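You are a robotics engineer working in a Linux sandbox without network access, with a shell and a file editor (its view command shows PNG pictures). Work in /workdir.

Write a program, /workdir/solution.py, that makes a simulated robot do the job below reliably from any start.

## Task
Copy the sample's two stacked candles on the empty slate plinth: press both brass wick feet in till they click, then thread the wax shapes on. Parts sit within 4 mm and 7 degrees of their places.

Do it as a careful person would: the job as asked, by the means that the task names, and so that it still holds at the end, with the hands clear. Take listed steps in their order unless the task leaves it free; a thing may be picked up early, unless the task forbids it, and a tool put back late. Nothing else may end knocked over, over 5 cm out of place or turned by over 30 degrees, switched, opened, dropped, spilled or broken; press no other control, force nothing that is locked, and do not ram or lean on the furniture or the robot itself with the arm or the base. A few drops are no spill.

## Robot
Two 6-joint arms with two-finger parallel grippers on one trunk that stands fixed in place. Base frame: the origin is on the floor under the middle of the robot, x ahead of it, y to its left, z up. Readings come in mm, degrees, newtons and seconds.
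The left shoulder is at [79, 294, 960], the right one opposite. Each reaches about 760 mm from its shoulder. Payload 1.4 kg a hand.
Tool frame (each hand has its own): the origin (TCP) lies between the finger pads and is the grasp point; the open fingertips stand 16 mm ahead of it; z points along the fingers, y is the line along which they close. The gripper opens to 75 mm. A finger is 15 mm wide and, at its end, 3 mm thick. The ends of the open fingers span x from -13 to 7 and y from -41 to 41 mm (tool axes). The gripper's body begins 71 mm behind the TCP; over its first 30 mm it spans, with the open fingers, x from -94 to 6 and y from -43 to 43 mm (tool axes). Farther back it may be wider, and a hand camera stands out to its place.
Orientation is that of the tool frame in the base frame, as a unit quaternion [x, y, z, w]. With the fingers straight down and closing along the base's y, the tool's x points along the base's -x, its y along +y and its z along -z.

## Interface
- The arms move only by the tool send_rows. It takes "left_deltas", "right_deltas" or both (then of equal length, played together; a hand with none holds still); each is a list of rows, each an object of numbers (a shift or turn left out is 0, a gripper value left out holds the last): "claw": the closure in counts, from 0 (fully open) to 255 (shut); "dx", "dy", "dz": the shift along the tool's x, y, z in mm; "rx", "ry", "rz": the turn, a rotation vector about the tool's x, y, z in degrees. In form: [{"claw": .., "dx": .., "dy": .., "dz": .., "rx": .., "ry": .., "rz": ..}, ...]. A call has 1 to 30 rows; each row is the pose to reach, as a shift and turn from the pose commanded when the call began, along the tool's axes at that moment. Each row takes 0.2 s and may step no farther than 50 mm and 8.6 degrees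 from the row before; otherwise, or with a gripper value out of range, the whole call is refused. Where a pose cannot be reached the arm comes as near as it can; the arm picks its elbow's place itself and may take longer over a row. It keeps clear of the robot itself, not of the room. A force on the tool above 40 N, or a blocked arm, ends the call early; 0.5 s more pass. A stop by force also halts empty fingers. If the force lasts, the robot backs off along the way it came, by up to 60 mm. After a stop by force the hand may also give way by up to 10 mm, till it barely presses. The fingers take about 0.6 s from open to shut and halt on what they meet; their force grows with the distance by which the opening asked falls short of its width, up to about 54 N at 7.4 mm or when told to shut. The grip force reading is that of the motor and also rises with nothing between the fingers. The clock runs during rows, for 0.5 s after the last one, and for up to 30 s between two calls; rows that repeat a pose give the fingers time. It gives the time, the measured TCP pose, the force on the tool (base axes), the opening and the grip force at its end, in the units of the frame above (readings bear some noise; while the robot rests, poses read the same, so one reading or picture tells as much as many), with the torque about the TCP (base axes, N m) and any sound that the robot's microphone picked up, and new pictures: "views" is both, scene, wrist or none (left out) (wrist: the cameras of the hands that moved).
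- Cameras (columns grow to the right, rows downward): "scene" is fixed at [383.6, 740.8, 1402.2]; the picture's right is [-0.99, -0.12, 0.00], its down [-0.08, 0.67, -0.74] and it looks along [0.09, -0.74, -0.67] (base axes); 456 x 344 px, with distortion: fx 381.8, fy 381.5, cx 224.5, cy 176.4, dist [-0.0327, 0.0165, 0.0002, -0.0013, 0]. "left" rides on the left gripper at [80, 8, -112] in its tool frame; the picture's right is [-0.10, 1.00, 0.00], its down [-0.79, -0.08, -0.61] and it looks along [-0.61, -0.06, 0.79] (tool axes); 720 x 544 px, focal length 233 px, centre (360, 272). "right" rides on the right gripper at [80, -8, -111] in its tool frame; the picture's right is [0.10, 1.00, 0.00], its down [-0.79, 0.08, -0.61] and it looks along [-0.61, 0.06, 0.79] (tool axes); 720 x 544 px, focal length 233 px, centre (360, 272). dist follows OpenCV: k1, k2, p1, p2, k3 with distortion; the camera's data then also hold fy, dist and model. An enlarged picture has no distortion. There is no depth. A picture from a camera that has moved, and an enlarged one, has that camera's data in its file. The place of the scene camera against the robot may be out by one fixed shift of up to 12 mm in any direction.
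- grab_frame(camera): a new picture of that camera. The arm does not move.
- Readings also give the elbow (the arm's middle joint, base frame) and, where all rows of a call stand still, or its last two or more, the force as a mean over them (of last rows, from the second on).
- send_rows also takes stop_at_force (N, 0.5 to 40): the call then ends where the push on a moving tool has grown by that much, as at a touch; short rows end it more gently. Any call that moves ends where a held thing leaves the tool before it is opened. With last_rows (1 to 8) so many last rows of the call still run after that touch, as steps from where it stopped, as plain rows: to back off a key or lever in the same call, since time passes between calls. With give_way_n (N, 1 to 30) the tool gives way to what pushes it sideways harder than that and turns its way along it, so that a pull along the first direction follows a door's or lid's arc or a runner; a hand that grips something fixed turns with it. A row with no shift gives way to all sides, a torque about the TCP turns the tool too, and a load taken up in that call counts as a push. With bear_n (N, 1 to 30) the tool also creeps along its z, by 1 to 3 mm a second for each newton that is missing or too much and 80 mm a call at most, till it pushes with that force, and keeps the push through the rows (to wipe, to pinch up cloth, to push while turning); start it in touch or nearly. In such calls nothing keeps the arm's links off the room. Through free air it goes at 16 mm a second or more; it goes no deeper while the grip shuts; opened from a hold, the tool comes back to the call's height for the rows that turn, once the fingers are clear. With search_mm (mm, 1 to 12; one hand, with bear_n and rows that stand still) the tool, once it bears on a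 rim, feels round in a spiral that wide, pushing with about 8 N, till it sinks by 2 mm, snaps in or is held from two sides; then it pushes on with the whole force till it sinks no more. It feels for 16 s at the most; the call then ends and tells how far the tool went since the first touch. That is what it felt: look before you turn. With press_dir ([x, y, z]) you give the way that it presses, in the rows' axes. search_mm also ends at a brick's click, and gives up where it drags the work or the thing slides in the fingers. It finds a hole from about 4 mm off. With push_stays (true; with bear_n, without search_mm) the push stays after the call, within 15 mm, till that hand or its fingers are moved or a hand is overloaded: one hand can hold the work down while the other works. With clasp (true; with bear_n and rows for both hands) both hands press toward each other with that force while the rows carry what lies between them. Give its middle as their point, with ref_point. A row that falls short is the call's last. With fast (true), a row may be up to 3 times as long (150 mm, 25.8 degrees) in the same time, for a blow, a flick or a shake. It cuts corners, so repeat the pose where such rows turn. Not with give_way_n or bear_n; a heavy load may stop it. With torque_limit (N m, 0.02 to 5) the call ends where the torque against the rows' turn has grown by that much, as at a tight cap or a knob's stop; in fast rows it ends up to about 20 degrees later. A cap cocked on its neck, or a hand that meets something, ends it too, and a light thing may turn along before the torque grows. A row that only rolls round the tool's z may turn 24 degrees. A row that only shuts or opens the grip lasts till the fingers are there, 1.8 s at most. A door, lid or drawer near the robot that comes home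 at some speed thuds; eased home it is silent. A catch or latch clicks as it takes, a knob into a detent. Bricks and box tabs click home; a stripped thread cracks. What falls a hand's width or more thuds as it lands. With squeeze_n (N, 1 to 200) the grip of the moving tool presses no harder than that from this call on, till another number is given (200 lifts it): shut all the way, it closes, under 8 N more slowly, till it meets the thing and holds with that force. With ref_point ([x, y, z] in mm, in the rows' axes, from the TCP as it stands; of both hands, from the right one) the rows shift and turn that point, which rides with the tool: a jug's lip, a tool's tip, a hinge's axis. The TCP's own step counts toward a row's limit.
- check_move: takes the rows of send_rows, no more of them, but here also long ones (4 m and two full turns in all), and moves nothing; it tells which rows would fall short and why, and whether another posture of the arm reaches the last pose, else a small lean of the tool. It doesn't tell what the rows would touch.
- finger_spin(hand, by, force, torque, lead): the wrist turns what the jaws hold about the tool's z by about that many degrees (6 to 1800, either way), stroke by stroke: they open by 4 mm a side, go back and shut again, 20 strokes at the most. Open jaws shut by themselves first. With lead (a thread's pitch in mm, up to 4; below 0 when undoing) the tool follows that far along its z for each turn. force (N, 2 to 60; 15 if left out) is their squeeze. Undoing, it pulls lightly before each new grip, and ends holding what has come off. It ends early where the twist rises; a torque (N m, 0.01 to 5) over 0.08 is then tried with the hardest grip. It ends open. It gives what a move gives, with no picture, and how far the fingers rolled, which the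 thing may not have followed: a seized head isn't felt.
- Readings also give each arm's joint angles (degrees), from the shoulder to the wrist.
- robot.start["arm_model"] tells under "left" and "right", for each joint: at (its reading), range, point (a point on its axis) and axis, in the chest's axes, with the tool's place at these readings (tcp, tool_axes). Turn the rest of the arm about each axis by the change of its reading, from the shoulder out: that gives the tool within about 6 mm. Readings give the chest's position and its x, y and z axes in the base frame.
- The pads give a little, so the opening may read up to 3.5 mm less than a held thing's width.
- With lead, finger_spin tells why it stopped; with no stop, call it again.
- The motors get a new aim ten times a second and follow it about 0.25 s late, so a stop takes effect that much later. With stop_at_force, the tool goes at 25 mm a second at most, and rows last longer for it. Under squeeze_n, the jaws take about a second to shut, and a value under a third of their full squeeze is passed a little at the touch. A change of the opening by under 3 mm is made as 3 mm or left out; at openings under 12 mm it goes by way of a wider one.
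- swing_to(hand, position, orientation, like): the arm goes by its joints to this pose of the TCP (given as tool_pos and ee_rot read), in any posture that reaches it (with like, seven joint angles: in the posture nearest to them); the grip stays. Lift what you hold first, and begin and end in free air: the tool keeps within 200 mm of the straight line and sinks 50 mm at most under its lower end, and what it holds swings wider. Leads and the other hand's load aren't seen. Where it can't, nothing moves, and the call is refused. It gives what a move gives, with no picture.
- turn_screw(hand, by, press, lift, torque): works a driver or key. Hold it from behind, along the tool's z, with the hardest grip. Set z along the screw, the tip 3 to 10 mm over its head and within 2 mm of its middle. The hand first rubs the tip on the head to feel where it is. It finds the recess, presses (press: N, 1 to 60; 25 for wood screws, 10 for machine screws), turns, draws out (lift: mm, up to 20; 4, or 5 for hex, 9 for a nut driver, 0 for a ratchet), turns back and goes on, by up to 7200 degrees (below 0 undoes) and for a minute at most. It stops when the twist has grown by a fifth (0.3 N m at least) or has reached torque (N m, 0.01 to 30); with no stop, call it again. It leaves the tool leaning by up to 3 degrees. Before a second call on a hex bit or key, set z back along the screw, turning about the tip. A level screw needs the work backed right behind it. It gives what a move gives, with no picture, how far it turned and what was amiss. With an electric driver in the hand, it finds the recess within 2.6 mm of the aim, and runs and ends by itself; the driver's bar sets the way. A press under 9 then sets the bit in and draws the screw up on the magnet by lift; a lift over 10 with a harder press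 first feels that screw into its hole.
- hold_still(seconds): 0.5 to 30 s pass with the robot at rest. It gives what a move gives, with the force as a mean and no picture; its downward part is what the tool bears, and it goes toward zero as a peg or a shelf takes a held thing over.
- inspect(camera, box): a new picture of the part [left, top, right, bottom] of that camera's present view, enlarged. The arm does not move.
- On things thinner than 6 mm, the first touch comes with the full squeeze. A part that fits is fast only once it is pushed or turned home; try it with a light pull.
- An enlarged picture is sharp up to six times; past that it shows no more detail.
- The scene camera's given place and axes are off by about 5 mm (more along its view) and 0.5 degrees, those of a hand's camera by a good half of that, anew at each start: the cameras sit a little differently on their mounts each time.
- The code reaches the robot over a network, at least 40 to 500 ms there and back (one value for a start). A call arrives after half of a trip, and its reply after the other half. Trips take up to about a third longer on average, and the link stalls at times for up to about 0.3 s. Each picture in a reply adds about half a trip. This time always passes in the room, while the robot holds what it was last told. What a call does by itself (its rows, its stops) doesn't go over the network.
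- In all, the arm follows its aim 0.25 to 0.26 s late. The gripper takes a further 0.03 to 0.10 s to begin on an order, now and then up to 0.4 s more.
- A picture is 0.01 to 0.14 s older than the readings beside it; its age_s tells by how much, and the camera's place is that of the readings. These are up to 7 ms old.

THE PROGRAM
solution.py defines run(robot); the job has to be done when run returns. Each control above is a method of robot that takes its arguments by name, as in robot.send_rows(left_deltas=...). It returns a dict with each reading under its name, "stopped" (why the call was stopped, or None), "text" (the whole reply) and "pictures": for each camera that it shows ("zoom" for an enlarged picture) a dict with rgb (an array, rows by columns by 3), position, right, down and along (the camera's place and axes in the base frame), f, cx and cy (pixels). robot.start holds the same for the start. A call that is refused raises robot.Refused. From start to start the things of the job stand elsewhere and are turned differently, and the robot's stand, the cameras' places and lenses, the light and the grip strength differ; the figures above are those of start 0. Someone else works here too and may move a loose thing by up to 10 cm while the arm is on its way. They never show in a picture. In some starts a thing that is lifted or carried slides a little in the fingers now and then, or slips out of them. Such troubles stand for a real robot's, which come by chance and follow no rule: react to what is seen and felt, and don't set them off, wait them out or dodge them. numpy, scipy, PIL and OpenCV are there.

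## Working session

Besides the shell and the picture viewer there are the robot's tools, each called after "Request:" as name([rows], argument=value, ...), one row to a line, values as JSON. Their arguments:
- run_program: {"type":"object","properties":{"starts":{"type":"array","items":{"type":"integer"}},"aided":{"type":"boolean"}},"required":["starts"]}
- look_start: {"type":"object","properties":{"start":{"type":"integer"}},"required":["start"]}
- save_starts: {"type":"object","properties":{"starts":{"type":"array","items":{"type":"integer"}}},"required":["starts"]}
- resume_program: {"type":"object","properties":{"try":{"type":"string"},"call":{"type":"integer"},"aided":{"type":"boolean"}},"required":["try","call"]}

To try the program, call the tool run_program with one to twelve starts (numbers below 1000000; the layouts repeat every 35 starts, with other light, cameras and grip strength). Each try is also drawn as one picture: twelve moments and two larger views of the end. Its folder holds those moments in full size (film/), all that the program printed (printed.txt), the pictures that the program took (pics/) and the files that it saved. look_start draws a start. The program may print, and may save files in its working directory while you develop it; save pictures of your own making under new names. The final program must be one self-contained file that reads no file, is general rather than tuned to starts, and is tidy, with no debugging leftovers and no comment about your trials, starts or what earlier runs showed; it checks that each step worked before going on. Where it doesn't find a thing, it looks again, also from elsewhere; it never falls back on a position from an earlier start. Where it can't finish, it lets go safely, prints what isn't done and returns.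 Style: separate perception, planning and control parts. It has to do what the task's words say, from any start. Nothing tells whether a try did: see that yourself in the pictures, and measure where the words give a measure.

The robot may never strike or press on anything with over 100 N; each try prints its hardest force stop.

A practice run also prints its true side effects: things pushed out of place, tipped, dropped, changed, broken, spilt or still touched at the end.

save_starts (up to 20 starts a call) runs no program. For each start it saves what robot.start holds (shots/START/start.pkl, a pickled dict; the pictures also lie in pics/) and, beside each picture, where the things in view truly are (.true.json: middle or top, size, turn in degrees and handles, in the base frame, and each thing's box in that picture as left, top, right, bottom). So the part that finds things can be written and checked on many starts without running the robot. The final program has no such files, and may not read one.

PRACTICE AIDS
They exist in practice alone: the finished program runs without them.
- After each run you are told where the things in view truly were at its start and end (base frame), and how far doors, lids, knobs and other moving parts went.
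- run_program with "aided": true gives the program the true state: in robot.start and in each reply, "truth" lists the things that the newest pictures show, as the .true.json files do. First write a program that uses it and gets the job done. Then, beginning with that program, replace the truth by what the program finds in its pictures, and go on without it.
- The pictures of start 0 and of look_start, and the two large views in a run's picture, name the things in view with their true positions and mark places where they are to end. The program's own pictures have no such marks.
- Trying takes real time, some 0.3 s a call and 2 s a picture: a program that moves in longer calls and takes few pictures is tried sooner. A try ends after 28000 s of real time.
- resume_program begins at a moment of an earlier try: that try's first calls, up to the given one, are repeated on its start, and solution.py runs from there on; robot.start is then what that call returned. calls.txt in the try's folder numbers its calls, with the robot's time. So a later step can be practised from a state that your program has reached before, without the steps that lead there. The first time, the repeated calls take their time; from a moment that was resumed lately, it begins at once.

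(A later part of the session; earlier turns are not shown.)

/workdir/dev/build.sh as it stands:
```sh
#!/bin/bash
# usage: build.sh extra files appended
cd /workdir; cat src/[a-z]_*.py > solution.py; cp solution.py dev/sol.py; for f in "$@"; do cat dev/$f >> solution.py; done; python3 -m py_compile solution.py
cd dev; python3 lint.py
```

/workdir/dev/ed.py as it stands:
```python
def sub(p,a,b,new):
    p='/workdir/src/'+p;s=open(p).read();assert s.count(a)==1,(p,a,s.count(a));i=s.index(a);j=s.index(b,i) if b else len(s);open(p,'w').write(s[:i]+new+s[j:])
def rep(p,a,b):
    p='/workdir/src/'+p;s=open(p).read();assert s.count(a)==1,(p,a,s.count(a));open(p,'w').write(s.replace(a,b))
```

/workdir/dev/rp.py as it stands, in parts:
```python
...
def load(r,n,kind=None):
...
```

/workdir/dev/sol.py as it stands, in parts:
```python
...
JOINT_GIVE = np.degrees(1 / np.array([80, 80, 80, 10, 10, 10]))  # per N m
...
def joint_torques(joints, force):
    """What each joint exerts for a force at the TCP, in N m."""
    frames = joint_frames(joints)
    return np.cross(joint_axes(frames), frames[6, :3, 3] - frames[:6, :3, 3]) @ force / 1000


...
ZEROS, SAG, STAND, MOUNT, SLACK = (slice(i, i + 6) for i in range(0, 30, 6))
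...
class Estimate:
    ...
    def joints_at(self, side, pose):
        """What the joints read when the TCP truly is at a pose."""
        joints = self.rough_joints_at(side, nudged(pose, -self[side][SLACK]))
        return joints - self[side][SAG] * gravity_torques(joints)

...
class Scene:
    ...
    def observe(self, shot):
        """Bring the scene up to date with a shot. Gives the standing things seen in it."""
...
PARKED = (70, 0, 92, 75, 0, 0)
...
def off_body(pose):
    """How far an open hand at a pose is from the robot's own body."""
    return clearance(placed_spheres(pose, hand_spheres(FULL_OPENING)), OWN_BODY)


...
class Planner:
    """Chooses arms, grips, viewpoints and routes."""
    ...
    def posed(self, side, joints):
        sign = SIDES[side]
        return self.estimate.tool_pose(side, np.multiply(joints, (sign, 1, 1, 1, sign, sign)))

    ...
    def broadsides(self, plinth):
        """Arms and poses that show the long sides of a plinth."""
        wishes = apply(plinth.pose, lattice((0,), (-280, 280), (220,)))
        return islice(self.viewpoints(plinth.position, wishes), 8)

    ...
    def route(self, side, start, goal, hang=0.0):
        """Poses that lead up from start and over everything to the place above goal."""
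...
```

Request:
run_program(starts=[20,25,27,18,28,29,30,31,33,34,1,11], aided=true)

```text
start 20: the program ran to its end; ended at 164 s after 49 calls; force stops 0; side effects: none; picture: runs/023_start20/film.png
truly, at the start (base frame, mm): empty slate plinth middle [311.0, 95.0, 750.0], turned 85.0 degrees; red wax disc middle [438.0, -200.0, 748.0], turned 161.0 degrees; cream wax rosette middle [346.0, 242.0, 749.0], turned -91.0 degrees; green wax saucer middle [238.0, -183.0, 751.0], turned 103.0 degrees; yellow wax disc middle [254.0, 484.0, 748.0], turned 71.0 degrees; pink wax rosette middle [271.0, -56.0, 749.0], turned -77.0 degrees; blue wax cone middle [545.0, 175.0, 753.0], turned -149.0 degrees; teal wax disc middle [501.0, 448.0, 748.0], turned -91.0 degrees; orange wax ball middle [556.0, -12.0, 755.0], turned -105.0 degrees; purple wax rosette middle [425.0, -12.0, 749.0], turned -76.0 degrees; cream wax saucer middle [454.0, 181.0, 751.0], turned -112.0 degrees; red wax ball middle [492.0, -102.0, 755.0], turned -96.0 degrees; footed wick middle [297.0, 348.0, 811.0], turned 51.0 degrees; footed wick middle [476.0, 69.0, 811.0], turned -128.0 degrees; sample sign middle [637.0, -88.0, 766.0], turned -102.0 degrees; finished sample middle [680.0, 108.0, 818.0], turned -93.0 degrees
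truly, at the end (base frame, mm): empty slate plinth middle [311.0, 95.0, 750.0], turned 85.0 degrees; red wax disc middle [438.0, -200.0, 748.0], turned 161.0 degrees; cream wax rosette middle [346.0, 242.0, 749.0], turned -91.0 degrees; green wax saucer middle [238.0, -183.0, 751.0], turned 103.0 degrees; yellow wax disc middle [254.0, 484.0, 748.0], turned 71.0 degrees; pink wax rosette middle [271.0, -56.0, 749.0], turned -77.0 degrees; blue wax cone middle [545.0, 175.0, 753.0], turned -149.0 degrees; teal wax disc middle [501.0, 448.0, 748.0], turned -91.0 degrees; orange wax ball middle [556.0, -12.0, 755.0], turned -105.0 degrees; purple wax rosette middle [425.0, -12.0, 749.0], turned -76.0 degrees; cream wax saucer middle [454.0, 181.0, 751.0], turned -112.0 degrees; red wax ball middle [492.0, -102.0, 755.0], turned -96.0 degrees; footed wick middle [297.0, 348.0, 811.0], turned 51.0 degrees; footed wick middle [476.0, 69.0, 811.0], turned -128.0 degrees
Not done, as a pose was out of reach. Not in place: footed wick, footed wick, red disc, yellow disc, teal disc, cream rosette, pink rosette, purple rosette, green saucer, cream saucer, orange ball, red ball, blue cone.
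RESULT BAD footed wick [169.5  25.8 -15. ] tilt 0; red disc

start 25: the program ran to its end; ended at 1110 s after 753 calls; force stops 0; side effects: none; picture: runs/023_start25/film.png
truly, at the start (base frame, mm): empty slate plinth middle [309.0, -12.0, 750.0], turned -140.0 degrees; red wax disc middle [467.0, -146.0, 748.0], turned 91.0 degrees; cream wax rosette middle [379.0, 148.0, 749.0], turned -75.0 degrees; green wax saucer middle [548.0, -87.0, 751.0], turned -85.0 degrees; yellow wax disc middle [253.0, 310.0, 748.0], turned 72.0 degrees; pink wax rosette middle [305.0, -186.0, 749.0], turned -105.0 degrees; blue wax cone middle [454.0, -58.0, 753.0], turned 19.0 degrees; teal wax disc middle [522.0, 202.0, 748.0], turned 124.0 degrees; orange wax ball middle [436.0, -331.0, 755.0], turned -33.0 degrees; purple wax rosette middle [387.0, -198.0, 749.0], turned -118.0 degrees; cream wax saucer middle [549.0, -3.0, 751.0], turned -96.0 degrees; red wax ball middle [309.0, -273.0, 755.0], turned 76.0 degrees; footed wick middle [355.0, 229.0, 811.0], turned -92.0 degrees; footed wick middle [258.0, -376.0, 811.0], turned -39.0 degrees; sample sign middle [682.0, -178.0, 766.0], turned -128.0 degrees; finished sample middle [703.0, 26.0, 818.0], turned -114.0 degrees
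truly, at the end (base frame, mm): empty slate plinth middle [309.0, -13.0, 750.0], turned -140.0 degrees; red wax disc middle [350.0, 20.0, 777.0], turned 81.0 degrees; cream wax rosette middle [349.0, 21.0, 794.0], turned -15.0 degrees; green wax saucer middle [349.0, 20.0, 814.0], turned -55.0 degrees; yellow wax disc middle [349.0, 21.0, 833.0], turned 102.0 degrees; pink wax rosette middle [348.0, 21.0, 850.0], turned -173.0 degrees; blue wax cone middle [350.0, 21.0, 872.0], turned 38.0 degrees; teal wax disc middle [269.0, -47.0, 777.0], turned -155.0 degrees; orange wax ball middle [269.0, -47.0, 800.0], turned -52.0 degrees; purple wax rosette middle [269.0, -46.0, 824.0], turned 173.0 degrees; cream wax saucer middle [268.0, -46.0, 844.0], turned -119.0 degrees; red wax ball middle [270.0, -46.0, 870.0], turned 166.0 degrees; footed wick middle [349.0, 21.0, 826.0], turned -43.0 degrees; footed wick middle [269.0, -46.0, 826.0], turned -4.0 degrees
Trying again: something holds the hand back.
Trying again: something holds the hand back.
Trying again: something holds the hand back.
Trying again: something holds the hand back.
Trying again: stopped in row 6 (left hand): the held thing left the tool; the commanded pose is now the measured one.
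Trying again: stopped in row 7 (left hand): the held thing left the tool; the commanded pose is now the measured one.
Trying again: something holds the hand back.
Trying again: stopped in row 5 (right hand): the held thing left the tool; the commanded pose is now the measured one.
Trying again: something holds the hand back.
RESULT OK calls 753 t 1110.3 cpu 34

start 27: the program ran to its end; ended at 1568 s after 969 calls; force stops 0; side effects: none; picture: runs/023_start27/film.png
truly, at the start (base frame, mm): empty slate plinth middle [371.0, 34.0, 750.0], turned -177.0 degrees; red wax disc middle [577.0, -161.0, 748.0], turned -103.0 degrees; cream wax rosette middle [345.0, 198.0, 749.0], turned -63.0 degrees; green wax saucer middle [440.0, -423.0, 751.0], turned 98.0 degrees; yellow wax disc middle [435.0, 189.0, 748.0], turned 132.0 degrees; pink wax rosette middle [344.0, -82.0, 749.0], turned -69.0 degrees; blue wax cone middle [282.0, 299.0, 753.0], turned -96.0 degrees; teal wax disc middle [471.0, 294.0, 748.0], turned 80.0 degrees; orange wax ball middle [489.0, -277.0, 755.0], turned 57.0 degrees; purple wax rosette middle [416.0, -95.0, 749.0], turned -93.0 degrees; cream wax saucer middle [560.0, 0.0, 751.0], turned 71.0 degrees; red wax ball middle [292.0, -166.0, 755.0], turned 82.0 degrees; footed wick middle [494.0, -74.0, 811.0], turned 10.0 degrees; footed wick middle [404.0, -177.0, 811.0], turned -169.0 degrees; finished sample middle [676.0, 217.0, 818.0], turned -74.0 degrees
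truly, at the end (base frame, mm): empty slate plinth middle [371.0, 34.0, 750.0], turned -177.0 degrees; red wax disc middle [422.0, 37.0, 777.0], turned -19.0 degrees; cream wax rosette middle [423.0, 37.0, 794.0], turned -93.0 degrees; green wax saucer middle [422.0, 37.0, 814.0], turned -152.0 degrees; yellow wax disc middle [422.0, 36.0, 833.0], turned 81.0 degrees; pink wax rosette middle [422.0, 37.0, 850.0], turned -98.0 degrees; blue wax cone middle [423.0, 37.0, 872.0], turned 102.0 degrees; teal wax disc middle [320.0, 31.0, 777.0], turned -102.0 degrees; orange wax ball middle [319.0, 30.0, 800.0], turned 163.0 degrees; purple wax rosette middle [318.0, 31.0, 824.0], turned -43.0 degrees; cream wax saucer middle [318.0, 30.0, 844.0], turned 133.0 degrees; red wax ball middle [319.0, 31.0, 870.0], turned -158.0 degrees; footed wick middle [423.0, 37.0, 826.0], turned 9.0 degrees; footed wick middle [319.0, 30.0, 826.0], turned -149.0 degrees
Trying again: stopped in row 8 (right hand): the held thing left the tool; the commanded pose is now the measured one.
Trying again: the red disc is not where it was.
Trying again: something holds the hand back.
Trying again: stopped in row 11 (right hand): the held thing left the tool; the commanded pose is now the measured one.
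Trying again: stopped in row 5 (right hand): the held thing left the tool; the commanded pose is now the measured one.
Trying again: stopped in row 6 (right hand): the held thing left the tool; the commanded pose is now the measured one.
Trying again: something holds the hand back.
Trying again: something holds the hand back.
Trying again: something holds the hand back.
Trying again: something holds the hand back.
Trying again: something holds the hand back.
RESULT OK calls 969 t 1567.3 cpu 48

start 18: the program ran to its end; ended at 809 s after 507 calls; force stops 0; side effects: none; picture: runs/023_start18/film.png
truly, at the start (base frame, mm): empty slate plinth middle [384.0, 44.0, 750.0], turned 68.0 degrees; red wax disc middle [241.0, -51.0, 748.0], turned -65.0 degrees; cream wax rosette middle [247.0, 219.0, 749.0], turned -107.0 degrees; green wax saucer middle [563.0, -147.0, 751.0], turned 168.0 degrees; yellow wax disc middle [555.0, 139.0, 748.0], turned -155.0 degrees; pink wax rosette middle [237.0, -140.0, 749.0], turned -88.0 degrees; blue wax cone middle [330.0, 248.0, 753.0], turned -9.0 degrees; teal wax disc middle [399.0, 325.0, 748.0], turned 76.0 degrees; orange wax ball middle [523.0, -48.0, 755.0], turned -24.0 degrees; purple wax rosette middle [403.0, -123.0, 749.0], turned -83.0 degrees; cream wax saucer middle [492.0, 277.0, 751.0], turned -104.0 degrees; red wax ball middle [418.0, -389.0, 755.0], turned 70.0 degrees; footed wick middle [234.0, 131.0, 811.0], turned 171.0 degrees; footed wick middle [319.0, -381.0, 811.0], turned 61.0 degrees
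truly, at the end (base frame, mm): empty slate plinth middle [384.0, 44.0, 750.0], turned 68.0 degrees; red wax disc middle [364.0, -4.0, 777.0], turned -145.0 degrees; cream wax rosette middle [364.0, -4.0, 794.0], turned 93.0 degrees; green wax saucer middle [364.0, -5.0, 814.0], turned 149.0 degrees; yellow wax disc middle [364.0, -4.0, 833.0], turned 166.0 degrees; pink wax rosette middle [365.0, -4.0, 850.0], turned 122.0 degrees; blue wax cone middle [364.0, -4.0, 872.0], turned -118.0 degrees; teal wax disc middle [403.0, 93.0, 777.0], turned 155.0 degrees; orange wax ball middle [402.0, 93.0, 800.0], turned -84.0 degrees; purple wax rosette middle [403.0, 93.0, 824.0], turned -103.0 degrees; cream wax saucer middle [403.0, 92.0, 844.0], turned -134.0 degrees; red wax ball middle [402.0, 92.0, 870.0], turned 130.0 degrees; footed wick middle [403.0, 92.0, 826.0], turned 109.0 degrees; footed wick middle [364.0, -4.0, 826.0], turned -59.0 degrees
RESULT OK calls 507 t 809.2 cpu 22

start 28: the program ran to its end; ended at 1155 s after 766 calls; force stops 0; side effects: none; picture: runs/023_start28/film.png
truly, at the start (base frame, mm): empty slate plinth middle [480.0, 160.0, 750.0], turned -178.0 degrees; red wax disc middle [491.0, -304.0, 748.0], turned -97.0 degrees; cream wax rosette middle [402.0, 294.0, 749.0], turned -75.0 degrees; green wax saucer middle [381.0, 39.0, 751.0], turned 66.0 degrees; yellow wax disc middle [645.0, 186.0, 748.0], turned -4.0 degrees; pink wax rosette middle [320.0, -105.0, 749.0], turned -70.0 degrees; blue wax cone middle [569.0, 365.0, 753.0], turned 110.0 degrees; teal wax disc middle [397.0, 425.0, 748.0], turned -97.0 degrees; orange wax ball middle [584.0, -50.0, 755.0], turned 103.0 degrees; purple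 wax rosette middle [418.0, -134.0, 749.0], turned -74.0 degrees; cream wax saucer middle [475.0, -23.0, 751.0], turned 38.0 degrees; red wax ball middle [489.0, -115.0, 755.0], turned -32.0 degrees; footed wick middle [298.0, 113.0, 811.0], turned -148.0 degrees; footed wick middle [370.0, -214.0, 811.0], turned 75.0 degrees
truly, at the end (base frame, mm): empty slate plinth middle [480.0, 160.0, 750.0], turned -178.0 degrees; red wax disc middle [533.0, 163.0, 777.0], turned -177.0 degrees; cream wax rosette middle [533.0, 163.0, 794.0], turned 25.0 degrees; green wax saucer middle [533.0, 162.0, 814.0], turned -153.0 degrees; yellow wax disc middle [533.0, 163.0, 833.0], turned -24.0 degrees; pink wax rosette middle [533.0, 162.0, 850.0], turned -31.0 degrees; blue wax cone middle [533.0, 162.0, 872.0], turned 88.0 degrees; teal wax disc middle [429.0, 158.0, 777.0], turned 133.0 degrees; orange wax ball middle [429.0, 157.0, 800.0], turned -173.0 degrees; purple wax rosette middle [428.0, 158.0, 824.0], turned -55.0 degrees; cream wax saucer middle [429.0, 158.0, 844.0], turned 128.0 degrees; red wax ball middle [428.0, 158.0, 870.0], turned -12.0 degrees; footed wick middle [532.0, 163.0, 826.0], turned 50.0 degrees; footed wick middle [429.0, 158.0, 826.0], turned 55.0 degrees
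Trying again: something holds the hand back.
Trying again: something holds the hand back.
Trying again: the green saucer is not where it was.
Trying again: something holds the hand back.
Trying again: something holds the hand back.
Trying again: something holds the hand back.
Trying again: something holds the hand back.
Trying again: something holds the hand back.
Trying again: something holds the hand back.
RESULT OK calls 766 t 1154.8 cpu 32

start 29: the program ran to its end; ended at 946 s after 556 calls; force stops 0; side effects: none; picture: runs/023_start29/film.png
truly, at the start (base frame, mm): empty slate plinth middle [431.0, -92.0, 750.0], turned 85.0 degrees; red wax disc middle [377.0, -535.0, 748.0], turned 63.0 degrees; cream wax rosette middle [346.0, 117.0, 749.0], turned -68.0 degrees; green wax saucer middle [560.0, -231.0, 751.0], turned 116.0 degrees; yellow wax disc middle [362.0, 255.0, 748.0], turned 59.0 degrees; pink wax rosette middle [367.0, -246.0, 749.0], turned -70.0 degrees; blue wax cone middle [639.0, 130.0, 753.0], turned 90.0 degrees; teal wax disc middle [323.0, 0.0, 748.0], turned -32.0 degrees; orange wax ball middle [589.0, -404.0, 755.0], turned 70.0 degrees; purple wax rosette middle [475.0, -256.0, 749.0], turned -76.0 degrees; cream wax saucer middle [564.0, -44.0, 751.0], turned 30.0 degrees; red wax ball middle [390.0, -320.0, 755.0], turned -143.0 degrees; footed wick middle [480.0, 178.0, 811.0], turned -34.0 degrees; footed wick middle [548.0, 65.0, 811.0], turned -61.0 degrees
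truly, at the end (base frame, mm): empty slate plinth middle [431.0, -92.0, 750.0], turned 85.0 degrees; red wax disc middle [427.0, -144.0, 777.0], turned 63.0 degrees; cream wax rosette middle [427.0, -144.0, 794.0], turned -87.0 degrees; green wax saucer middle [427.0, -144.0, 814.0], turned 135.0 degrees; yellow wax disc middle [427.0, -144.0, 833.0], turned 50.0 degrees; pink wax rosette middle [427.0, -144.0, 850.0], turned 20.0 degrees; blue wax cone middle [428.0, -144.0, 872.0], turned 40.0 degrees; teal wax disc middle [435.0, -40.0, 777.0], turned 68.0 degrees; orange wax ball middle [436.0, -40.0, 800.0], turned -39.0 degrees; purple wax rosette middle [436.0, -40.0, 824.0], turned -56.0 degrees; cream wax saucer middle [435.0, -41.0, 844.0], turned 10.0 degrees; red wax ball middle [435.0, -41.0, 870.0], turned -112.0 degrees; footed wick middle [436.0, -40.0, 826.0], turned -63.0 degrees; footed wick middle [427.0, -143.0, 826.0], turned -90.0 degrees
RESULT OK calls 556 t 944.9 cpu 21

start 30: the program ran to its end; ended at 1301 s after 702 calls; force stops 0; side effects: none; picture: runs/023_start30/film.png
truly, at the start (base frame, mm): empty slate plinth middle [296.0, 209.0, 750.0], turned -179.0 degrees; red wax disc middle [260.0, -232.0, 748.0], turned 169.0 degrees; cream wax rosette middle [272.0, 322.0, 749.0], turned -104.0 degrees; green wax saucer middle [458.0, -305.0, 751.0], turned -133.0 degrees; yellow wax disc middle [205.0, 449.0, 748.0], turned 84.0 degrees; pink wax rosette middle [252.0, 9.0, 749.0], turned -107.0 degrees; blue wax cone middle [383.0, 310.0, 753.0], turned -73.0 degrees; teal wax disc middle [508.0, 65.0, 748.0], turned -164.0 degrees; orange wax ball middle [546.0, -172.0, 755.0], turned 82.0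 degrees; purple wax rosette middle [379.0, -81.0, 749.0], turned -113.0 degrees; cream wax saucer middle [309.0, 412.0, 751.0], turned 17.0 degrees; red wax ball middle [269.0, -143.0, 755.0], turned 100.0 degrees; footed wick middle [376.0, 94.0, 811.0], turned 25.0 degrees; footed wick middle [538.0, -41.0, 811.0], turned -106.0 degrees; finished sample middle [660.0, 263.0, 818.0], turned -106.0 degrees
truly, at the end (base frame, mm): empty slate plinth middle [296.0, 209.0, 750.0], turned -179.0 degrees; red wax disc middle [348.0, 210.0, 777.0], turned -180.0 degrees; cream wax rosette middle [349.0, 209.0, 794.0], turned -123.0 degrees; green wax saucer middle [348.0, 209.0, 814.0], turned -53.0 degrees; yellow wax disc middle [348.0, 209.0, 833.0], turned 164.0 degrees; pink wax rosette middle [348.0, 209.0, 850.0], turned -26.0 degrees; blue wax cone middle [348.0, 209.0, 872.0], turned -93.0 degrees; teal wax disc middle [244.0, 208.0, 777.0], turned 46.0 degrees; orange wax ball middle [244.0, 207.0, 800.0], turned 162.0 degrees; purple wax rosette middle [244.0, 207.0, 824.0], turned -133.0 degrees; cream wax saucer middle [244.0, 207.0, 844.0], turned -123.0 degrees; red wax ball middle [244.0, 207.0, 870.0], turned 59.0 degrees; footed wick middle [244.0, 208.0, 826.0], turned 64.0 degrees; footed wick middle [348.0, 210.0, 826.0], turned -88.0 degrees
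Trying again: something holds the hand back.
Trying again: something holds the hand back.
Trying again: stopped in row 7 (right hand): the held thing left the tool; the commanded pose is now the measured one.
Trying again: stopped in row 5 (right hand): the held thing left the tool; the commanded pose is now the measured one.
Trying again: the cream saucer is not where it was.
RESULT OK calls 702 t 1300.4 cpu 32

start 31: the program ran to its end; ended at 2156 s after 1201 calls; force stops 0; side effects: none; picture: runs/023_start31/film.png
truly, at the start (base frame, mm): empty slate plinth middle [590.0, 28.0, 750.0], turned -22.0 degrees; red wax disc middle [609.0, -420.0, 748.0], turned -48.0 degrees; cream wax rosette middle [383.0, 120.0, 749.0], turned -97.0 degrees; green wax saucer middle [500.0, -445.0, 751.0], turned 147.0 degrees; yellow wax disc middle [392.0, 250.0, 748.0], turned 165.0 degrees; pink wax rosette middle [414.0, -247.0, 749.0], turned -101.0 degrees; blue wax cone middle [380.0, -8.0, 753.0], turned 77.0 degrees; teal wax disc middle [636.0, 339.0, 748.0], turned -6.0 degrees; orange wax ball middle [486.0, -128.0, 755.0], turned -7.0 degrees; purple wax rosette middle [522.0, -196.0, 749.0], turned -85.0 degrees; cream wax saucer middle [518.0, 260.0, 751.0], turned 177.0 degrees; red wax ball middle [416.0, -149.0, 755.0], turned -100.0 degrees; footed wick middle [673.0, 190.0, 811.0], turned -169.0 degrees; footed wick middle [662.0, -130.0, 811.0], turned -99.0 degrees
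truly, at the end (base frame, mm): empty slate plinth middle [589.0, 28.0, 750.0], turned -22.0 degrees; red wax disc middle [541.0, 47.0, 777.0], turned 12.0 degrees; cream wax rosette middle [541.0, 48.0, 794.0], turned -7.0 degrees; green wax saucer middle [500.0, -445.0, 751.0], turned 147.0 degrees; yellow wax disc middle [392.0, 250.0, 748.0], turned 165.0 degrees; pink wax rosette middle [414.0, -247.0, 749.0], turned -101.0 degrees; blue wax cone middle [380.0, -8.0, 753.0], turned 77.0 degrees; teal wax disc middle [637.0, 9.0, 777.0], turned -52.0 degrees; orange wax ball middle [568.0, -64.0, 755.0], turned -129.0 degrees; purple wax rosette middle [522.0, -196.0, 749.0], turned -85.0 degrees; cream wax saucer middle [518.0, 260.0, 751.0], turned 177.0 degrees; red wax ball middle [416.0, -149.0, 755.0], turned -100.0 degrees; footed wick middle [541.0, 47.0, 826.0], turned 171.0 degrees; footed wick middle [638.0, 9.0, 826.0], turned -87.0 degrees
Trying again: something holds the hand back.
Trying again: something holds the hand back.
Trying again: something holds the hand back.
Trying again: something holds the hand back.
Trying again: something holds the hand back.
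Trying again: something holds the hand back.
Trying again: something holds the hand back.
Trying again: something holds the hand back.
Trying again: something holds the hand back.
Trying again: something holds the hand back.
Trying again: something holds the hand back.
Trying again: something holds the hand back.
Trying again: something holds the hand back.
Trying again: something holds the hand back.
Trying again: something holds the hand back.
Trying again: something holds the hand back.
Trying again: something holds the hand back.
Trying again: something holds the hand back.
Trying again: something holds the hand back.
Trying again: something holds the hand back.
Trying again: something holds the hand back.
Trying again: something holds the hand back.
Not done, as the orange ball could not be brought to its place. Not in place: yellow disc, pink rosette, purple rosette, green saucer, cream saucer, orange ball, red ball, blue cone.
RESULT BAD green saucer [ -40.8 -492.5  -63. ] tilt 0; yello

start 33: the program ran to its end; ended at 957 s after 515 calls; force stops 0; side effects: none; picture: runs/023_start33/film.png
truly, at the start (base frame, mm): empty slate plinth middle [371.0, 63.0, 750.0], turned -28.0 degrees; red wax disc middle [278.0, -178.0, 748.0], turned 4.0 degrees; cream wax rosette middle [242.0, 207.0, 749.0], turned -130.0 degrees; green wax saucer middle [329.0, -263.0, 751.0], turned 96.0 degrees; yellow wax disc middle [428.0, 326.0, 748.0], turned -47.0 degrees; pink wax rosette middle [294.0, -91.0, 749.0], turned -73.0 degrees; blue wax cone middle [373.0, 230.0, 753.0], turned 124.0 degrees; teal wax disc middle [545.0, 187.0, 748.0], turned -97.0 degrees; orange wax ball middle [540.0, -59.0, 755.0], turned -58.0 degrees; purple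 wax rosette middle [375.0, -92.0, 749.0], turned -79.0 degrees; cream wax saucer middle [534.0, 76.0, 751.0], turned -87.0 degrees; red wax ball middle [297.0, -357.0, 755.0], turned 120.0 degrees; footed wick middle [295.0, 417.0, 811.0], turned 134.0 degrees; footed wick middle [448.0, -90.0, 811.0], turned 153.0 degrees; finished sample middle [666.0, 113.0, 818.0], turned -88.0 degrees; sample sign middle [642.0, -167.0, 766.0], turned -60.0 degrees
truly, at the end (base frame, mm): empty slate plinth middle [371.0, 63.0, 750.0], turned -28.0 degrees; red wax disc middle [325.0, 87.0, 777.0], turned 84.0 degrees; cream wax rosette middle [326.0, 87.0, 794.0], turned 100.0 degrees; green wax saucer middle [325.0, 87.0, 814.0], turned -115.0 degrees; yellow wax disc middle [326.0, 87.0, 833.0], turned -167.0 degrees; pink wax rosette middle [327.0, 88.0, 850.0], turned -73.0 degrees; blue wax cone middle [327.0, 87.0, 872.0], turned 94.0 degrees; teal wax disc middle [418.0, 38.0, 777.0], turned -128.0 degrees; orange wax ball middle [417.0, 37.0, 800.0], turned -48.0 degrees; purple wax rosette middle [417.0, 37.0, 824.0], turned -59.0 degrees; cream wax saucer middle [418.0, 38.0, 844.0], turned -107.0 degrees; red wax ball middle [418.0, 39.0, 870.0], turned 61.0 degrees; footed wick middle [326.0, 88.0, 826.0], turned -57.0 degrees; footed wick middle [417.0, 38.0, 826.0], turned 156.0 degrees
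RESULT OK calls 515 t 956.6 cpu 22

start 34: the program ran to its end; ended at 1310 s after 924 calls; force stops 0; side effects: none; picture: runs/023_start34/film.png
truly, at the start (base frame, mm): empty slate plinth middle [463.0, -130.0, 750.0], turned 161.0 degrees; red wax disc middle [549.0, -547.0, 748.0], turned 68.0 degrees; cream wax rosette middle [453.0, 63.0, 749.0], turned -68.0 degrees; green wax saucer middle [698.0, -234.0, 751.0], turned 46.0 degrees; yellow wax disc middle [611.0, 180.0, 748.0], turned -91.0 degrees; pink wax rosette middle [420.0, -282.0, 749.0], turned -108.0 degrees; blue wax cone middle [548.0, 318.0, 753.0], turned -30.0 degrees; teal wax disc middle [688.0, 18.0, 748.0], turned -38.0 degrees; orange wax ball middle [513.0, -284.0, 755.0], turned 111.0 degrees; purple wax rosette middle [582.0, -271.0, 749.0], turned -99.0 degrees; cream wax saucer middle [544.0, 32.0, 751.0], turned 60.0 degrees; red wax ball middle [685.0, -397.0, 755.0], turned -70.0 degrees; footed wick middle [423.0, 223.0, 811.0], turned -7.0 degrees; footed wick middle [669.0, -67.0, 811.0], turned -8.0 degrees
truly, at the end (base frame, mm): empty slate plinth middle [463.0, -130.0, 750.0], turned 161.0 degrees; red wax disc middle [513.0, -146.0, 777.0], turned 113.0 degrees; cream wax rosette middle [513.0, -146.0, 794.0], turned -128.0 degrees; green wax saucer middle [512.0, -147.0, 814.0], turned 115.0 degrees; yellow wax disc middle [512.0, -147.0, 833.0], turned 146.0 degrees; pink wax rosette middle [513.0, -146.0, 850.0], turned -87.0 degrees; blue wax cone middle [513.0, -146.0, 872.0], turned 63.0 degrees; teal wax disc middle [415.0, -113.0, 777.0], turned -78.0 degrees; orange wax ball middle [414.0, -112.0, 800.0], turned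 90.0 degrees; purple wax rosette middle [414.0, -112.0, 824.0], turned -20.0 degrees; cream wax saucer middle [415.0, -113.0, 844.0], turned 29.0 degrees; red wax ball middle [414.0, -113.0, 870.0], turned 10.0 degrees; footed wick middle [414.0, -113.0, 826.0], turned -113.0 degrees; footed wick middle [512.0, -147.0, 826.0], turned 23.0 degrees
Trying again: something holds the hand back.
Trying again: something holds the hand back.
Trying again: something holds the hand back.
Trying again: something holds the hand back.
Trying again: something holds the hand back.
Trying again: something holds the hand back.
Trying again: something holds the hand back.
Trying again: something holds the hand back.
Trying again: stopped in row 7 (right hand): the held thing left the tool; the commanded pose is now the measured one.
Trying again: something holds the hand back.
RESULT OK calls 924 t 1309.8 cpu 33

start 1: the program ran to its end; ended at 1496 s after 966 calls; force stops 0; side effects: none; picture: runs/023_start1/film.png
truly, at the start (base frame, mm): empty slate plinth middle [574.0, 110.0, 750.0], turned -96.0 degrees; red wax disc middle [531.0, -231.0, 748.0], turned 147.0 degrees; cream wax rosette middle [432.0, 260.0, 749.0], turned -64.0 degrees; green wax saucer middle [414.0, 76.0, 751.0], turned 114.0 degrees; yellow wax disc middle [599.0, 529.0, 748.0], turned -172.0 degrees; pink wax rosette middle [386.0, -45.0, 749.0], turned -117.0 degrees; blue wax cone middle [424.0, 373.0, 753.0], turned 64.0 degrees; teal wax disc middle [560.0, 400.0, 748.0], turned -36.0 degrees; orange wax ball middle [600.0, -45.0, 755.0], turned 7.0 degrees; purple wax rosette middle [467.0, -92.0, 749.0], turned -117.0 degrees; cream wax saucer middle [335.0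, 36.0, 751.0], turned 102.0 degrees; red wax ball middle [674.0, -48.0, 755.0], turned -43.0 degrees; footed wick middle [421.0, 534.0, 811.0], turned -58.0 degrees; footed wick middle [390.0, -345.0, 811.0], turned 151.0 degrees
truly, at the end (base frame, mm): empty slate plinth middle [574.0, 110.0, 750.0], turned -97.0 degrees; red wax disc middle [580.0, 163.0, 777.0], turned 177.0 degrees; cream wax rosette middle [580.0, 162.0, 794.0], turned -45.0 degrees; green wax saucer middle [580.0, 162.0, 814.0], turned 167.0 degrees; yellow wax disc middle [579.0, 162.0, 833.0], turned 147.0 degrees; pink wax rosette middle [580.0, 162.0, 850.0], turned -77.0 degrees; blue wax cone middle [580.0, 162.0, 872.0], turned 25.0 degrees; teal wax disc middle [567.0, 59.0, 777.0], turned -15.0 degrees; orange wax ball middle [567.0, 59.0, 800.0], turned -13.0 degrees; purple wax rosette middle [567.0, 59.0, 824.0], turned -20.0 degrees; cream wax saucer middle [568.0, 59.0, 844.0], turned -41.0 degrees; red wax ball middle [567.0, 59.0, 870.0], turned -52.0 degrees; footed wick middle [580.0, 162.0, 826.0], turned -106.0 degrees; footed wick middle [568.0, 59.0, 826.0], turned -98.0 degrees
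Trying again: something holds the hand back.
Trying again: something holds the hand back.
Trying again: something holds the hand back.
Trying again: something holds the hand back.
Trying again: something holds the hand back.
Trying again: stopped in row 6 (right hand): the held thing left the tool; the commanded pose is now the measured one.
Trying again: something holds the hand back.
Trying again: something holds the hand back.
RESULT OK calls 966 t 1495.9 cpu 39

start 11: the program ran to its end; ended at 1410 s after 943 calls; force stops 0; side effects: none; picture: runs/023_start11/film.png
truly, at the start (base frame, mm): empty slate plinth middle [504.0, 84.0, 750.0], turned -92.0 degrees; red wax disc middle [614.0, 102.0, 748.0], turned 68.0 degrees; cream wax rosette middle [414.0, 252.0, 749.0], turned -104.0 degrees; green wax saucer middle [345.0, -349.0, 751.0], turned -45.0 degrees; yellow wax disc middle [492.0, 265.0, 748.0], turned -10.0 degrees; pink wax rosette middle [386.0, -6.0, 749.0], turned -94.0 degrees; blue wax cone middle [699.0, 373.0, 753.0], turned 136.0 degrees; teal wax disc middle [368.0, 466.0, 748.0], turned -95.0 degrees; orange wax ball middle [418.0, -284.0, 755.0], turned 9.0 degrees; purple wax rosette middle [475.0, -80.0, 749.0], turned -88.0 degrees; cream wax saucer middle [349.0, 161.0, 751.0], turned 148.0 degrees; red wax ball middle [614.0, -222.0, 755.0], turned 135.0 degrees; footed wick middle [368.0, 332.0, 811.0], turned -172.0 degrees; footed wick middle [555.0, -139.0, 811.0], turned 63.0 degrees
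truly, at the end (base frame, mm): empty slate plinth middle [503.0, 85.0, 750.0], turned -92.0 degrees; red wax disc middle [505.0, 136.0, 777.0], turned -136.0 degrees; cream wax rosette middle [506.0, 137.0, 794.0], turned -34.0 degrees; green wax saucer middle [504.0, 136.0, 814.0], turned 35.0 degrees; yellow wax disc middle [505.0, 136.0, 833.0], turned -10.0 degrees; pink wax rosette middle [506.0, 136.0, 850.0], turned -55.0 degrees; blue wax cone middle [505.0, 136.0, 872.0], turned 67.0 degrees; teal wax disc middle [500.0, 32.0, 777.0], turned 103.0 degrees; orange wax ball middle [501.0, 33.0, 800.0], turned 99.0 degrees; purple wax rosette middle [501.0, 33.0, 824.0], turned -68.0 degrees; cream wax saucer middle [500.0, 33.0, 844.0], turned -152.0 degrees; red wax ball middle [501.0, 32.0, 870.0], turned 151.0 degrees; footed wick middle [505.0, 136.0, 826.0], turned 82.0 degrees; footed wick middle [501.0, 33.0, 826.0], turned 60.0 degrees
Trying again: stopped in row 10 (right hand): the held thing left the tool; the commanded pose is now the measured one.
Trying again: something holds the hand back.
Trying again: something holds the hand back.
Trying again: the teal disc is not where it was.
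Trying again: something holds the hand back.
Trying again: something holds the hand back.
Trying again: something holds the hand back.
Trying again: something holds the hand back.
Trying again: something holds the hand back.
Trying again: something holds the hand back.
Trying again: something holds the hand back.
Trying again: something holds the hand back.
RESULT OK calls 943 t 1409.9 cpu 43
```

```bash
cd /workdir && for s in 31 34 25; do echo "--- $s"; grep -B7 'SETBACK something' runs/023_start$s/log.txt | cut -c1-150 | head -40; done; diff <(cat dev/src_021/h_control.py) src/h_control.py; tail -12 runs/023_start20/log.txt | cut -c1-250
```

```text
--- 31
  35  122.0   read #35 True ['red disc', 'cream rosette', 'green saucer', 'yellow disc', 'pink rosette', 'blue cone', 'teal disc', 'orange ball', 'pur
  35  122.0 ==  footed wick
  35  122.0   plan [ 667.1 -125.9] right h20 ease 0.99 lean 52.0 tcp [-4.7 53.3] y 0.0 roll 0.0 via None 0.1s
  40  142.2   look #40 right f233 n=5 P 0.1s
  42  148.1   settle 1 [ 1.7 -1.7  2.7]
  44  150.1   look #44 right f693 n=1 0.1s
  51  159.7   settle 7 [ 2.5 -0.1  3.4]
  59  169.9 SETBACK something holds the hand back
--
 191  415.8   look #191 right f554 n=4 P 0.1s red disc:missing>mounted@[543.8  52.1]
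 191  415.8 ==  teal disc
 191  415.8   plan [636.4 345.7] left h0 ease 0.99 lean 45.0 tcp [-4.2 17.1] y 0.0 roll 0.0 via [570. -70. 740.] 4.6s
 195  439.0   look #195 left f233 n=3 P 0.1s
 197  445.6   settle 1 [3.1 1.9 1.7]
 199  446.9   look #199 left f807 n=1 0.1s
 206  456.5   settle 7 [2.1 0.4 2.5]
 214  466.5 SETBACK something holds the hand back
--
 263  566.8   settle 6 [ 0.2 -0.1  2.1]
 265  570.6   close 52.9
 266  572.6   stance h50 low 0 ease 0.63
 268  577.0   grip #268 w 52.9 was lean 54.5 tcp [-4.1 18.3] y 0.0 roll 0.0 now lean 54.1 tcp [-2.8 18.5] y 0.1 roll -0.2
 269  577.0   look #269 right f454 n=3 P 0.1s
 272  584.7   grip #272 w 52.9 was lean 54.1 tcp [-3.5 18.5] y 0.0 roll 0.0 now lean 54.1 tcp [-2.8 18.5] y 0.1 roll -0.2
 273  584.7   look #273 right f342 n=3 P 0.1s
 281  596.4 SETBACK something holds the hand back
--
 312  646.4   settle 7 [-0.1  0.6  3.1]
 314  650.2   close 52.9
 315  652.2   stance h50 low 0 ease 0.64
 317  657.3   grip #317 w 52.9 was lean 54.1 tcp [-4.8 18.8] y 0.0 roll 0.0 now lean 54.1 tcp [-4.1 20.1] y -0.1 roll 0.2
 318  657.3   look #318 right f458 n=3 P 0.1s
 321  664.9   grip #321 w 52.9 was lean 54.1 tcp [-4.5 20.1] y 0.0 roll 0.0 now lean 54.1 tcp [-4.1 20.1] y -0.1 roll 0.2
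 322  664.9   look #322 right f344 n=3 P 0.1s
 330  676.5 SETBACK something holds the hand back
--
 367  733.2   settle 7 [0.8 1.3 3.4]
 369  737.0   close 52.9
 370  739.0   stance h40 low 11 ease 0.27
 372  743.4   grip #372 w 52.9 was lean 50.1 tcp [-4.4 18.4] y 0.0 roll 0.0 now lean 49.8 tcp [-4.3 19.7] y -0.0 roll 0.2
--- 34
 214  384.3   look #214 left f538 n=5 P 0.1s teal disc:missing>mounted@[ 421.5 -112.4]
 214  384.3 ==  cream rosette
 214  384.3   plan [458.1  64.4] right h120 ease 0.65 lean 45.0 tcp [-4.2 17.1] y 0.0 roll 0.0 via None 0.4s
 219  405.6   look #219 right f233 n=3 0.1s
 221  409.1   settle 1 [ 0.8 -0.4  3.4]
 223  410.1   look #223 right f856 n=1 0.1s
 230  416.0   settle 7 [1.9 0.1 4.4]
 238  422.8 SETBACK something holds the hand back
--
 359  570.7   look #359 right f561 n=3 0.1s green saucer:missing>mounted@[ 519.5 -146.6]
 359  570.7 ==  purple rosette
 359  570.7   plan [ 590.4 -270.7] right h0 ease 1.00 lean 15.0 tcp [-1.6 18.1] y 0.0 roll 0.0 via None 0.4s
 361  576.4   look #361 right f233 n=6 P 0.1s
 363  580.0   settle 1 [0.9 2.4 2.7]
 365  581.0   look #365 right f874 n=1 0.1s
 372  586.9   settle 7 [0.5 1.7 3.9]
 380  593.6 SETBACK something holds the hand back
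--
 445  679.4   settle 7 [ 0.1 -1.8  3.7]
 447  682.3   close 52.5
 448  683.9   stance h-40 low 0 ease 0.35
 450  688.5   grip #450 w 52.5 was lean 45.2 tcp [-4.4 20.1] y 0.0 roll 0.0 now lean 45.1 tcp [-3.1 19.5] y -0.1 roll 0.2
 451  688.5   look #451 left f480 n=3 P 0.1s
 454  694.1   grip #454 w 52.5 was lean 45.1 tcp [-3.8 19.5] y 0.0 roll 0.0 now lean 45.1 tcp [-3.1 19.5] y -0.1 roll 0.2
 455  694.1   look #455 left f378 n=2 0.1s
 463  701.3 SETBACK something holds the hand back
--
 497  755.6   settle 7 [2.1 1.2 3.5]
 499  758.4   close 52.5
 500  759.9   stance h20 low 0 ease 1.00
 502  763.5   grip #502 w 52.5 was lean 14.9 tcp [-0.8 19.2] y 0.0 roll 0.0 now lean 14.7 tcp [-0.9 18.5] y -0.2 roll 0.0
 503  763.5   look #503 right f573 n=2 P 0.1s
 506  766.1   grip #506 w 52.5 was lean 14.7 tcp [-0.9 18.5] y 0.0 roll 0.0 now lean 14.7 tcp [-0.9 18.5] y -0.2 roll -0.0
 507  766.1   look #507 right f628 n=1 P 0.1s
 515  773.4 SETBACK something holds the hand back
--
 585  865.8   settle 7 [1.1 0.1 3.5]
 587  868.8   close 49.2
 588  870.3   stance h-50 low 0 ease 1.00
 590  873.9   grip #590 w 49.2 was lean 30.1 tcp [-2.7 19.7] y 0.0 roll 0.0 now lean 30.0 tcp [-1.5 19.4] y 0.0 roll -0.1
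--- 25
 269  463.6   look #269 right f845 n=1 P 0.1s orange ball:missing>mounted@[264.6 -47.6]
 269  463.6 ==  green saucer
 269  463.6   plan [543.9 -90.4] right h40 ease 0.97 lean 30.0 tcp [-3.  18.1] y 0.0 roll 0.0 via None 0.5s
 271  469.2   look #271 right f233 n=5 P 0.1s
 273  473.6   settle 1 [ 2.8 -1.7  3.6]
 275  474.6   look #275 right f843 n=2 0.1s
 282  480.6   settle 7 [ 1.3 -2.   3. ]
 290  487.4 SETBACK something holds the hand back
--
 414  651.5   look #414 left f653 n=2 P 0.1s yellow disc:missing>mounted@[344.4  19.8]
 414  651.5 ==  cream saucer
 414  651.5   plan [545.5  -3.5] left h-30 ease 1.00 lean 30.0 tcp [-3.  18.1] y 0.0 roll 0.0 via None 0.5s
 416  656.5   look #416 left f233 n=3 0.1s
 418  661.5   settle 1 [ 0.7 -0.   3.3]
 420  662.5   look #420 left f826 n=1 0.1s
 425  666.9   settle 5 [ 0.7 -0.4  2.9]
 433  673.9 SETBACK something holds the hand back
 433  673.9   plan [545.4  -3.5] left h-30 ease 1.00 lean 30.0 tcp [-3.  18.1] y 0.0 roll 0.0 via None 0.5s
 435  677.8   look #435 left f233 n=3 0.1s
 437  682.9   settle 1 [1.9 0.2 2.7]
 439  683.9   look #439 left f822 n=1 0.1s
 446  689.9   settle 7 [1.3 0.  3.8]
 454  696.8 SETBACK something holds the hand back
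 454  696.8   plan [545.4  -3.3] left h-30 ease 1.00 lean 30.0 tcp [-3.  18.1] y 0.0 roll 0.0 via None 0.5s
 456  700.9   look #456 left f233 n=3 0.1s
 458  706.2   settle 1 [0.9 0.8 4.5]
 460  707.1   look #460 left f822 n=1 0.1s
 467  713.1   settle 7 [0.9 0.  3.4]
 475  720.1 SETBACK something holds the hand back
--
 524  792.1   look #524 left f233 n=3 P 0.1s
 525  792.1   examine #525 cream saucer at [511.7  34.2] True standing (array([513.8,  34. , 740. ]), 0) true [([518.0, 35.0, 751.0], 180)]
 525  792.1   plan [513.8  34. ] left h-30 ease 1.00 lean 15.0 tcp [-1.6 18.1] y 0.0 roll 0.0 via None 0.6s
 527  800.1   look #527 left f233 n=6 P 0.1s
 529  803.7   settle 1 [-0.9  1.1  2.1]
 531  804.7   look #531 left f856 n=1 0.0s
 538  810.6   settle 7 [-1.   1.2  2.9]
 546  817.6 SETBACK something holds the hand back
--
 619  917.5   close 0.0
127,129c127
<         frames = joint_frames(joints)
<         torques = np.cross(joint_axes(frames), frames[6, :3, 3] - frames[:6, :3, 3]) @ force / 1000
<         joints += self.trim + (JOINT_GIVE + self.estimate[self.side][SAG]) * torques
---
>         joints += (JOINT_GIVE + self.estimate[self.side][SAG]) * joint_torques(joints, force)
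147c145
<             if reply["stopped"] or "out of reach" in reply["text"]:
---
>             if reply["stopped"]:
149c147,158
<                 raise Setback(reply["stopped"] or "a pose was out of reach")
---
>                 raise Setback(reply["stopped"])
>             if "out of reach" in reply["text"]:
>                 self._stay(reply)
>                 raise Setback("a pose was out of reach")
> 
>     def _stay(self, reply):
>         """Command the pose that the arm has got to."""
>         self.aim = self.reading
>         with suppress(self.robot.Refused):
>             self._note(self.robot.swing_to(
>                 hand=self.side, position=reply[f"{self.side}_tool_pos"],
>                 orientation=reply[f"{self.side}_ee_rot"], like=reply[f"{self.side}_joint angles"]))
  32   97.5   look #22 left f311 n=14 P 0.2s
  32   97.5   look #24 left f311 n=11 P 0.2s
  32   97.5   look #26 left f311 n=9 P 0.2s
  32   97.5   look #28 left f311 n=10 P 0.2s
  32   97.5   look #30 left f311 n=3 0.1s
  32   97.5   look #32 left f311 n=4 0.1s
  35  110.3   look #35 left f628 n=2 0.1s
  36  110.3   read #36 True ['red disc', 'cream rosette', 'green saucer', 'yellow disc', 'pink rosette', 'blue cone', 'teal disc', 'orange ball', 'purple rosette', 'cream saucer', 'red ball']
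  38  117.5   look #38 left f595 n=6 P 0.1s
  44  147.5    TEXT right hand out of reach, approached as far as the arm can: row 5 (row 5: the arm would meet the robot's body; short by 10.0 mm and 1.0 degrees)
  45  148.3 SETBACK a pose was out of reach
  49  164.2 RESULT BAD footed wick [169.5  25.8 -15. ] tilt 0; red disc [ 131.5 -243.2  -29. ] tilt 0; cream rosette [ 39.5 198.8 -45. ] tilt 0; green saucer [ -68.5 -226.2  -63. ] tilt 0; yellow disc [-52.5 440.8 -85. ] tilt 0; pink rosette [ -35.5 
```

```bash
cd /workdir/dev && python3 - <<'E'
from ed import *
rep('h_control.py','''        joints += (JOINT_GIVE + self.estimate[self.side][SAG]) * joint_torques(joints, force)
''','''        give = JOINT_GIVE + self.estimate[self.side][SAG]
        joints += self.trim + give * joint_torques(joints, force)
''')
E
./build.sh w.py; cd ..; sed -n 33,50p runs/023_start20/calls.txt | cut -c1-300; cat > dev/t.py <<'E'
from rp import *
np.set_printoptions(precision=1,suppress=True,linewidth=200)
sc,sh,_=load('23.20',38)
sc.observe(sh);pl=Planner(sc)
print(sc.plate_votes.values(), sc.plinth.pose)
for s,p in pl.broadsides(sc.plinth):
    print(s,p[:3,3],p[:3,2],sc.estimate.joints_at(s,p),off_body(p))
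    r=pl.route(s,pl.posed(s,PARKED),p)
    print('   ',len(r),np.array([off_body(q) for q in r]).round())
E
cd dev; python3 t.py
```

```text
33 108.9 s send_rows
34 110.3 s send_rows
35 110.5 s inspect
36 110.7 s inspect
37 117.5 s send_rows
38 117.6 s inspect
39 124.4 s send_rows
40 131.0 s send_rows
41 132.7 s send_rows
42 139.3 s send_rows
43 145.9 s send_rows
44 147.5 s send_rows
45 148.3 s swing_to
46 155.0 s send_rows
47 161.6 s send_rows
48 164.2 s send_rows
49 164.3 s grab_frame
dict_values([0.0, np.float64(2.0)]) [[  0.1  -1.    0.  305.9]
 [  1.    0.1   0.   94. ]
 [  0.    0.    1.  740. ]
 [  0.    0.    0.    1. ]]
left [143.3  14.8 936.9] [ 0.5 -0.3 -0.8] [-82.7  -8.9 124.1  39.8 -26.  -48.2] 57.0
    64 [ 75.  75.  75.  75.  75.  75.  75.  75.  75.  75.  75.  75.  75.  75.  76.  76.  76.  76.  77.  77.  78.  78.  79.  80.  80.  81.  82.  83.  84.  85.  86.  88.  89.  90.  92.  93.  94.  96.  97.
  99. 100. 102. 103. 104. 106. 107. 108.  99.  90.  82.  75.  70.  65.  62.  60.  60.  59.  58.  58.  58.  57.  57.  57.  57.]
right [ 69.5 130.7 935.6] [ 0.7  0.4 -0.6] [101.8  20.5  95.2  40.3  46.2  65.2] 27.181985094355824
    71 [ 72.  72.  73.  73.  73.  74.  75.  76.  77.  78.  79.  81.  82.  84.  85.  87.  89.  91.  94.  96.  99. 102. 105. 108. 112. 115. 119. 123. 127. 131. 136. 140. 145. 149. 154. 159. 164. 169. 174.
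 179. 177. 168. 159. 150. 141. 132. 125. 118. 114. 110. 106. 103. 100.  87.  76.  68.  63.  61.  56.  49.  42.  36.  31.  28.  27.  26.  26.  26.  27.  27.  27.]
left [196.4 -15.9 937.2] [ 0.3 -0.2 -0.9] [-68.    8.5 103.8  49.6 -10.9 -37.2] 59.056686994032844
    58 [ 75.  75.  75.  76.  76.  76.  77.  78.  78.  79.  80.  81.  82.  83.  84.  86.  87.  89.  91.  92.  94.  96.  98. 100. 103. 105. 107. 110. 112. 114. 117. 119. 122. 124. 127. 129. 131. 134. 136.
 138. 140. 142. 144. 135. 124. 114. 104.  95.  87.  80.  75.  70.  66.  63.  61.  60.  59.  59.]
left [156.1  53.6 937.2] [ 0.2 -0.3 -0.9] [-69.  -10.5 122.9  45.7  -1.8  -9.4] 53.640700228332264
    58 [75. 75. 75. 75. 75. 75. 75. 75. 75. 75. 75. 74. 74. 74. 74. 74. 73. 73. 73. 72. 72. 72. 71. 71. 70. 70. 70. 69. 68. 68. 67. 67. 66. 65. 65. 64. 63. 63. 62. 61. 61. 60. 59. 59. 58. 58. 57. 56. 56.
 55. 55. 55. 54. 54. 54. 54. 54. 54.]
right [125.4  81.4 936.9] [ 0.3  0.5 -0.8] [ 84.1   5.  111.4  27.8  12.9  22.8] 57.0
    64 [ 72.  72.  72.  73.  73.  74.  74.  75.  76.  77.  78.  80.  81.  82.  84.  85.  87.  89.  90.  92.  94.  96.  98. 100. 102. 105. 107. 109. 111. 114. 116. 119. 121. 123. 126. 128. 130. 133. 135.
 137. 139. 141. 143. 145. 140. 128. 115. 102.  91.  80.  72.  66.  63.  62.  61.  60.  59.  59.  58.  58.  57.  57.  57.  57.]
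left [119.5 -56.  935.6] [ 0.8  0.  -0.6] [ -96.2   21.7   93.3   70.4  -48.3 -100.5] 57.0
    69 [ 75.  75.  75.  75.  76.  76.  76.  77.  77.  78.  79.  80.  81.  82.  83.  85.  87.  89.  91.  94.  97. 100. 103. 107. 111. 115. 119. 124. 128. 133. 138. 143. 148. 154. 159. 164. 169. 172. 174.
 175. 170. 160. 151. 142. 134. 126. 120. 115. 111. 107. 103.  99.  95.  87.  80.  74.  68.  63.  60.  58.  58.  57.  57.  57.  57.  57.  57.  57.  57.]
right [271.4  74.1 937.2] [ 0.3  0.2 -0.9] [61.8 26.9 79.1 53.9  9.8 32.6] 106.91184527578348
    55 [ 72.  72.  73.  73.  74.  76.  77.  79.  81.  83.  85.  88.  90.  93.  96.  99. 103. 106. 110. 114. 118. 122. 127. 131. 136. 141. 145. 150. 155. 160. 165. 169. 174. 179. 183. 188. 192. 197. 201.
 196. 189. 182. 176. 170. 164. 157. 147. 138. 130. 123. 117. 113. 110. 108. 107.]
left [318.9  94.  936.5] [ 0.1  0.  -1. ] [-35.1  16.6  94.2  63.3  -1.8 -35.8] 164.3205693520039
    45 [ 75.  75.  76.  76.  77.  77.  78.  79.  81.  82.  84.  86.  88.  90.  92.  95.  98. 100. 103. 106. 110. 113. 116. 120. 123. 126. 130. 133. 136. 139. 143. 145. 148. 151. 153. 156. 158. 160. 161.
 163. 164. 165. 165. 165. 164.]
```

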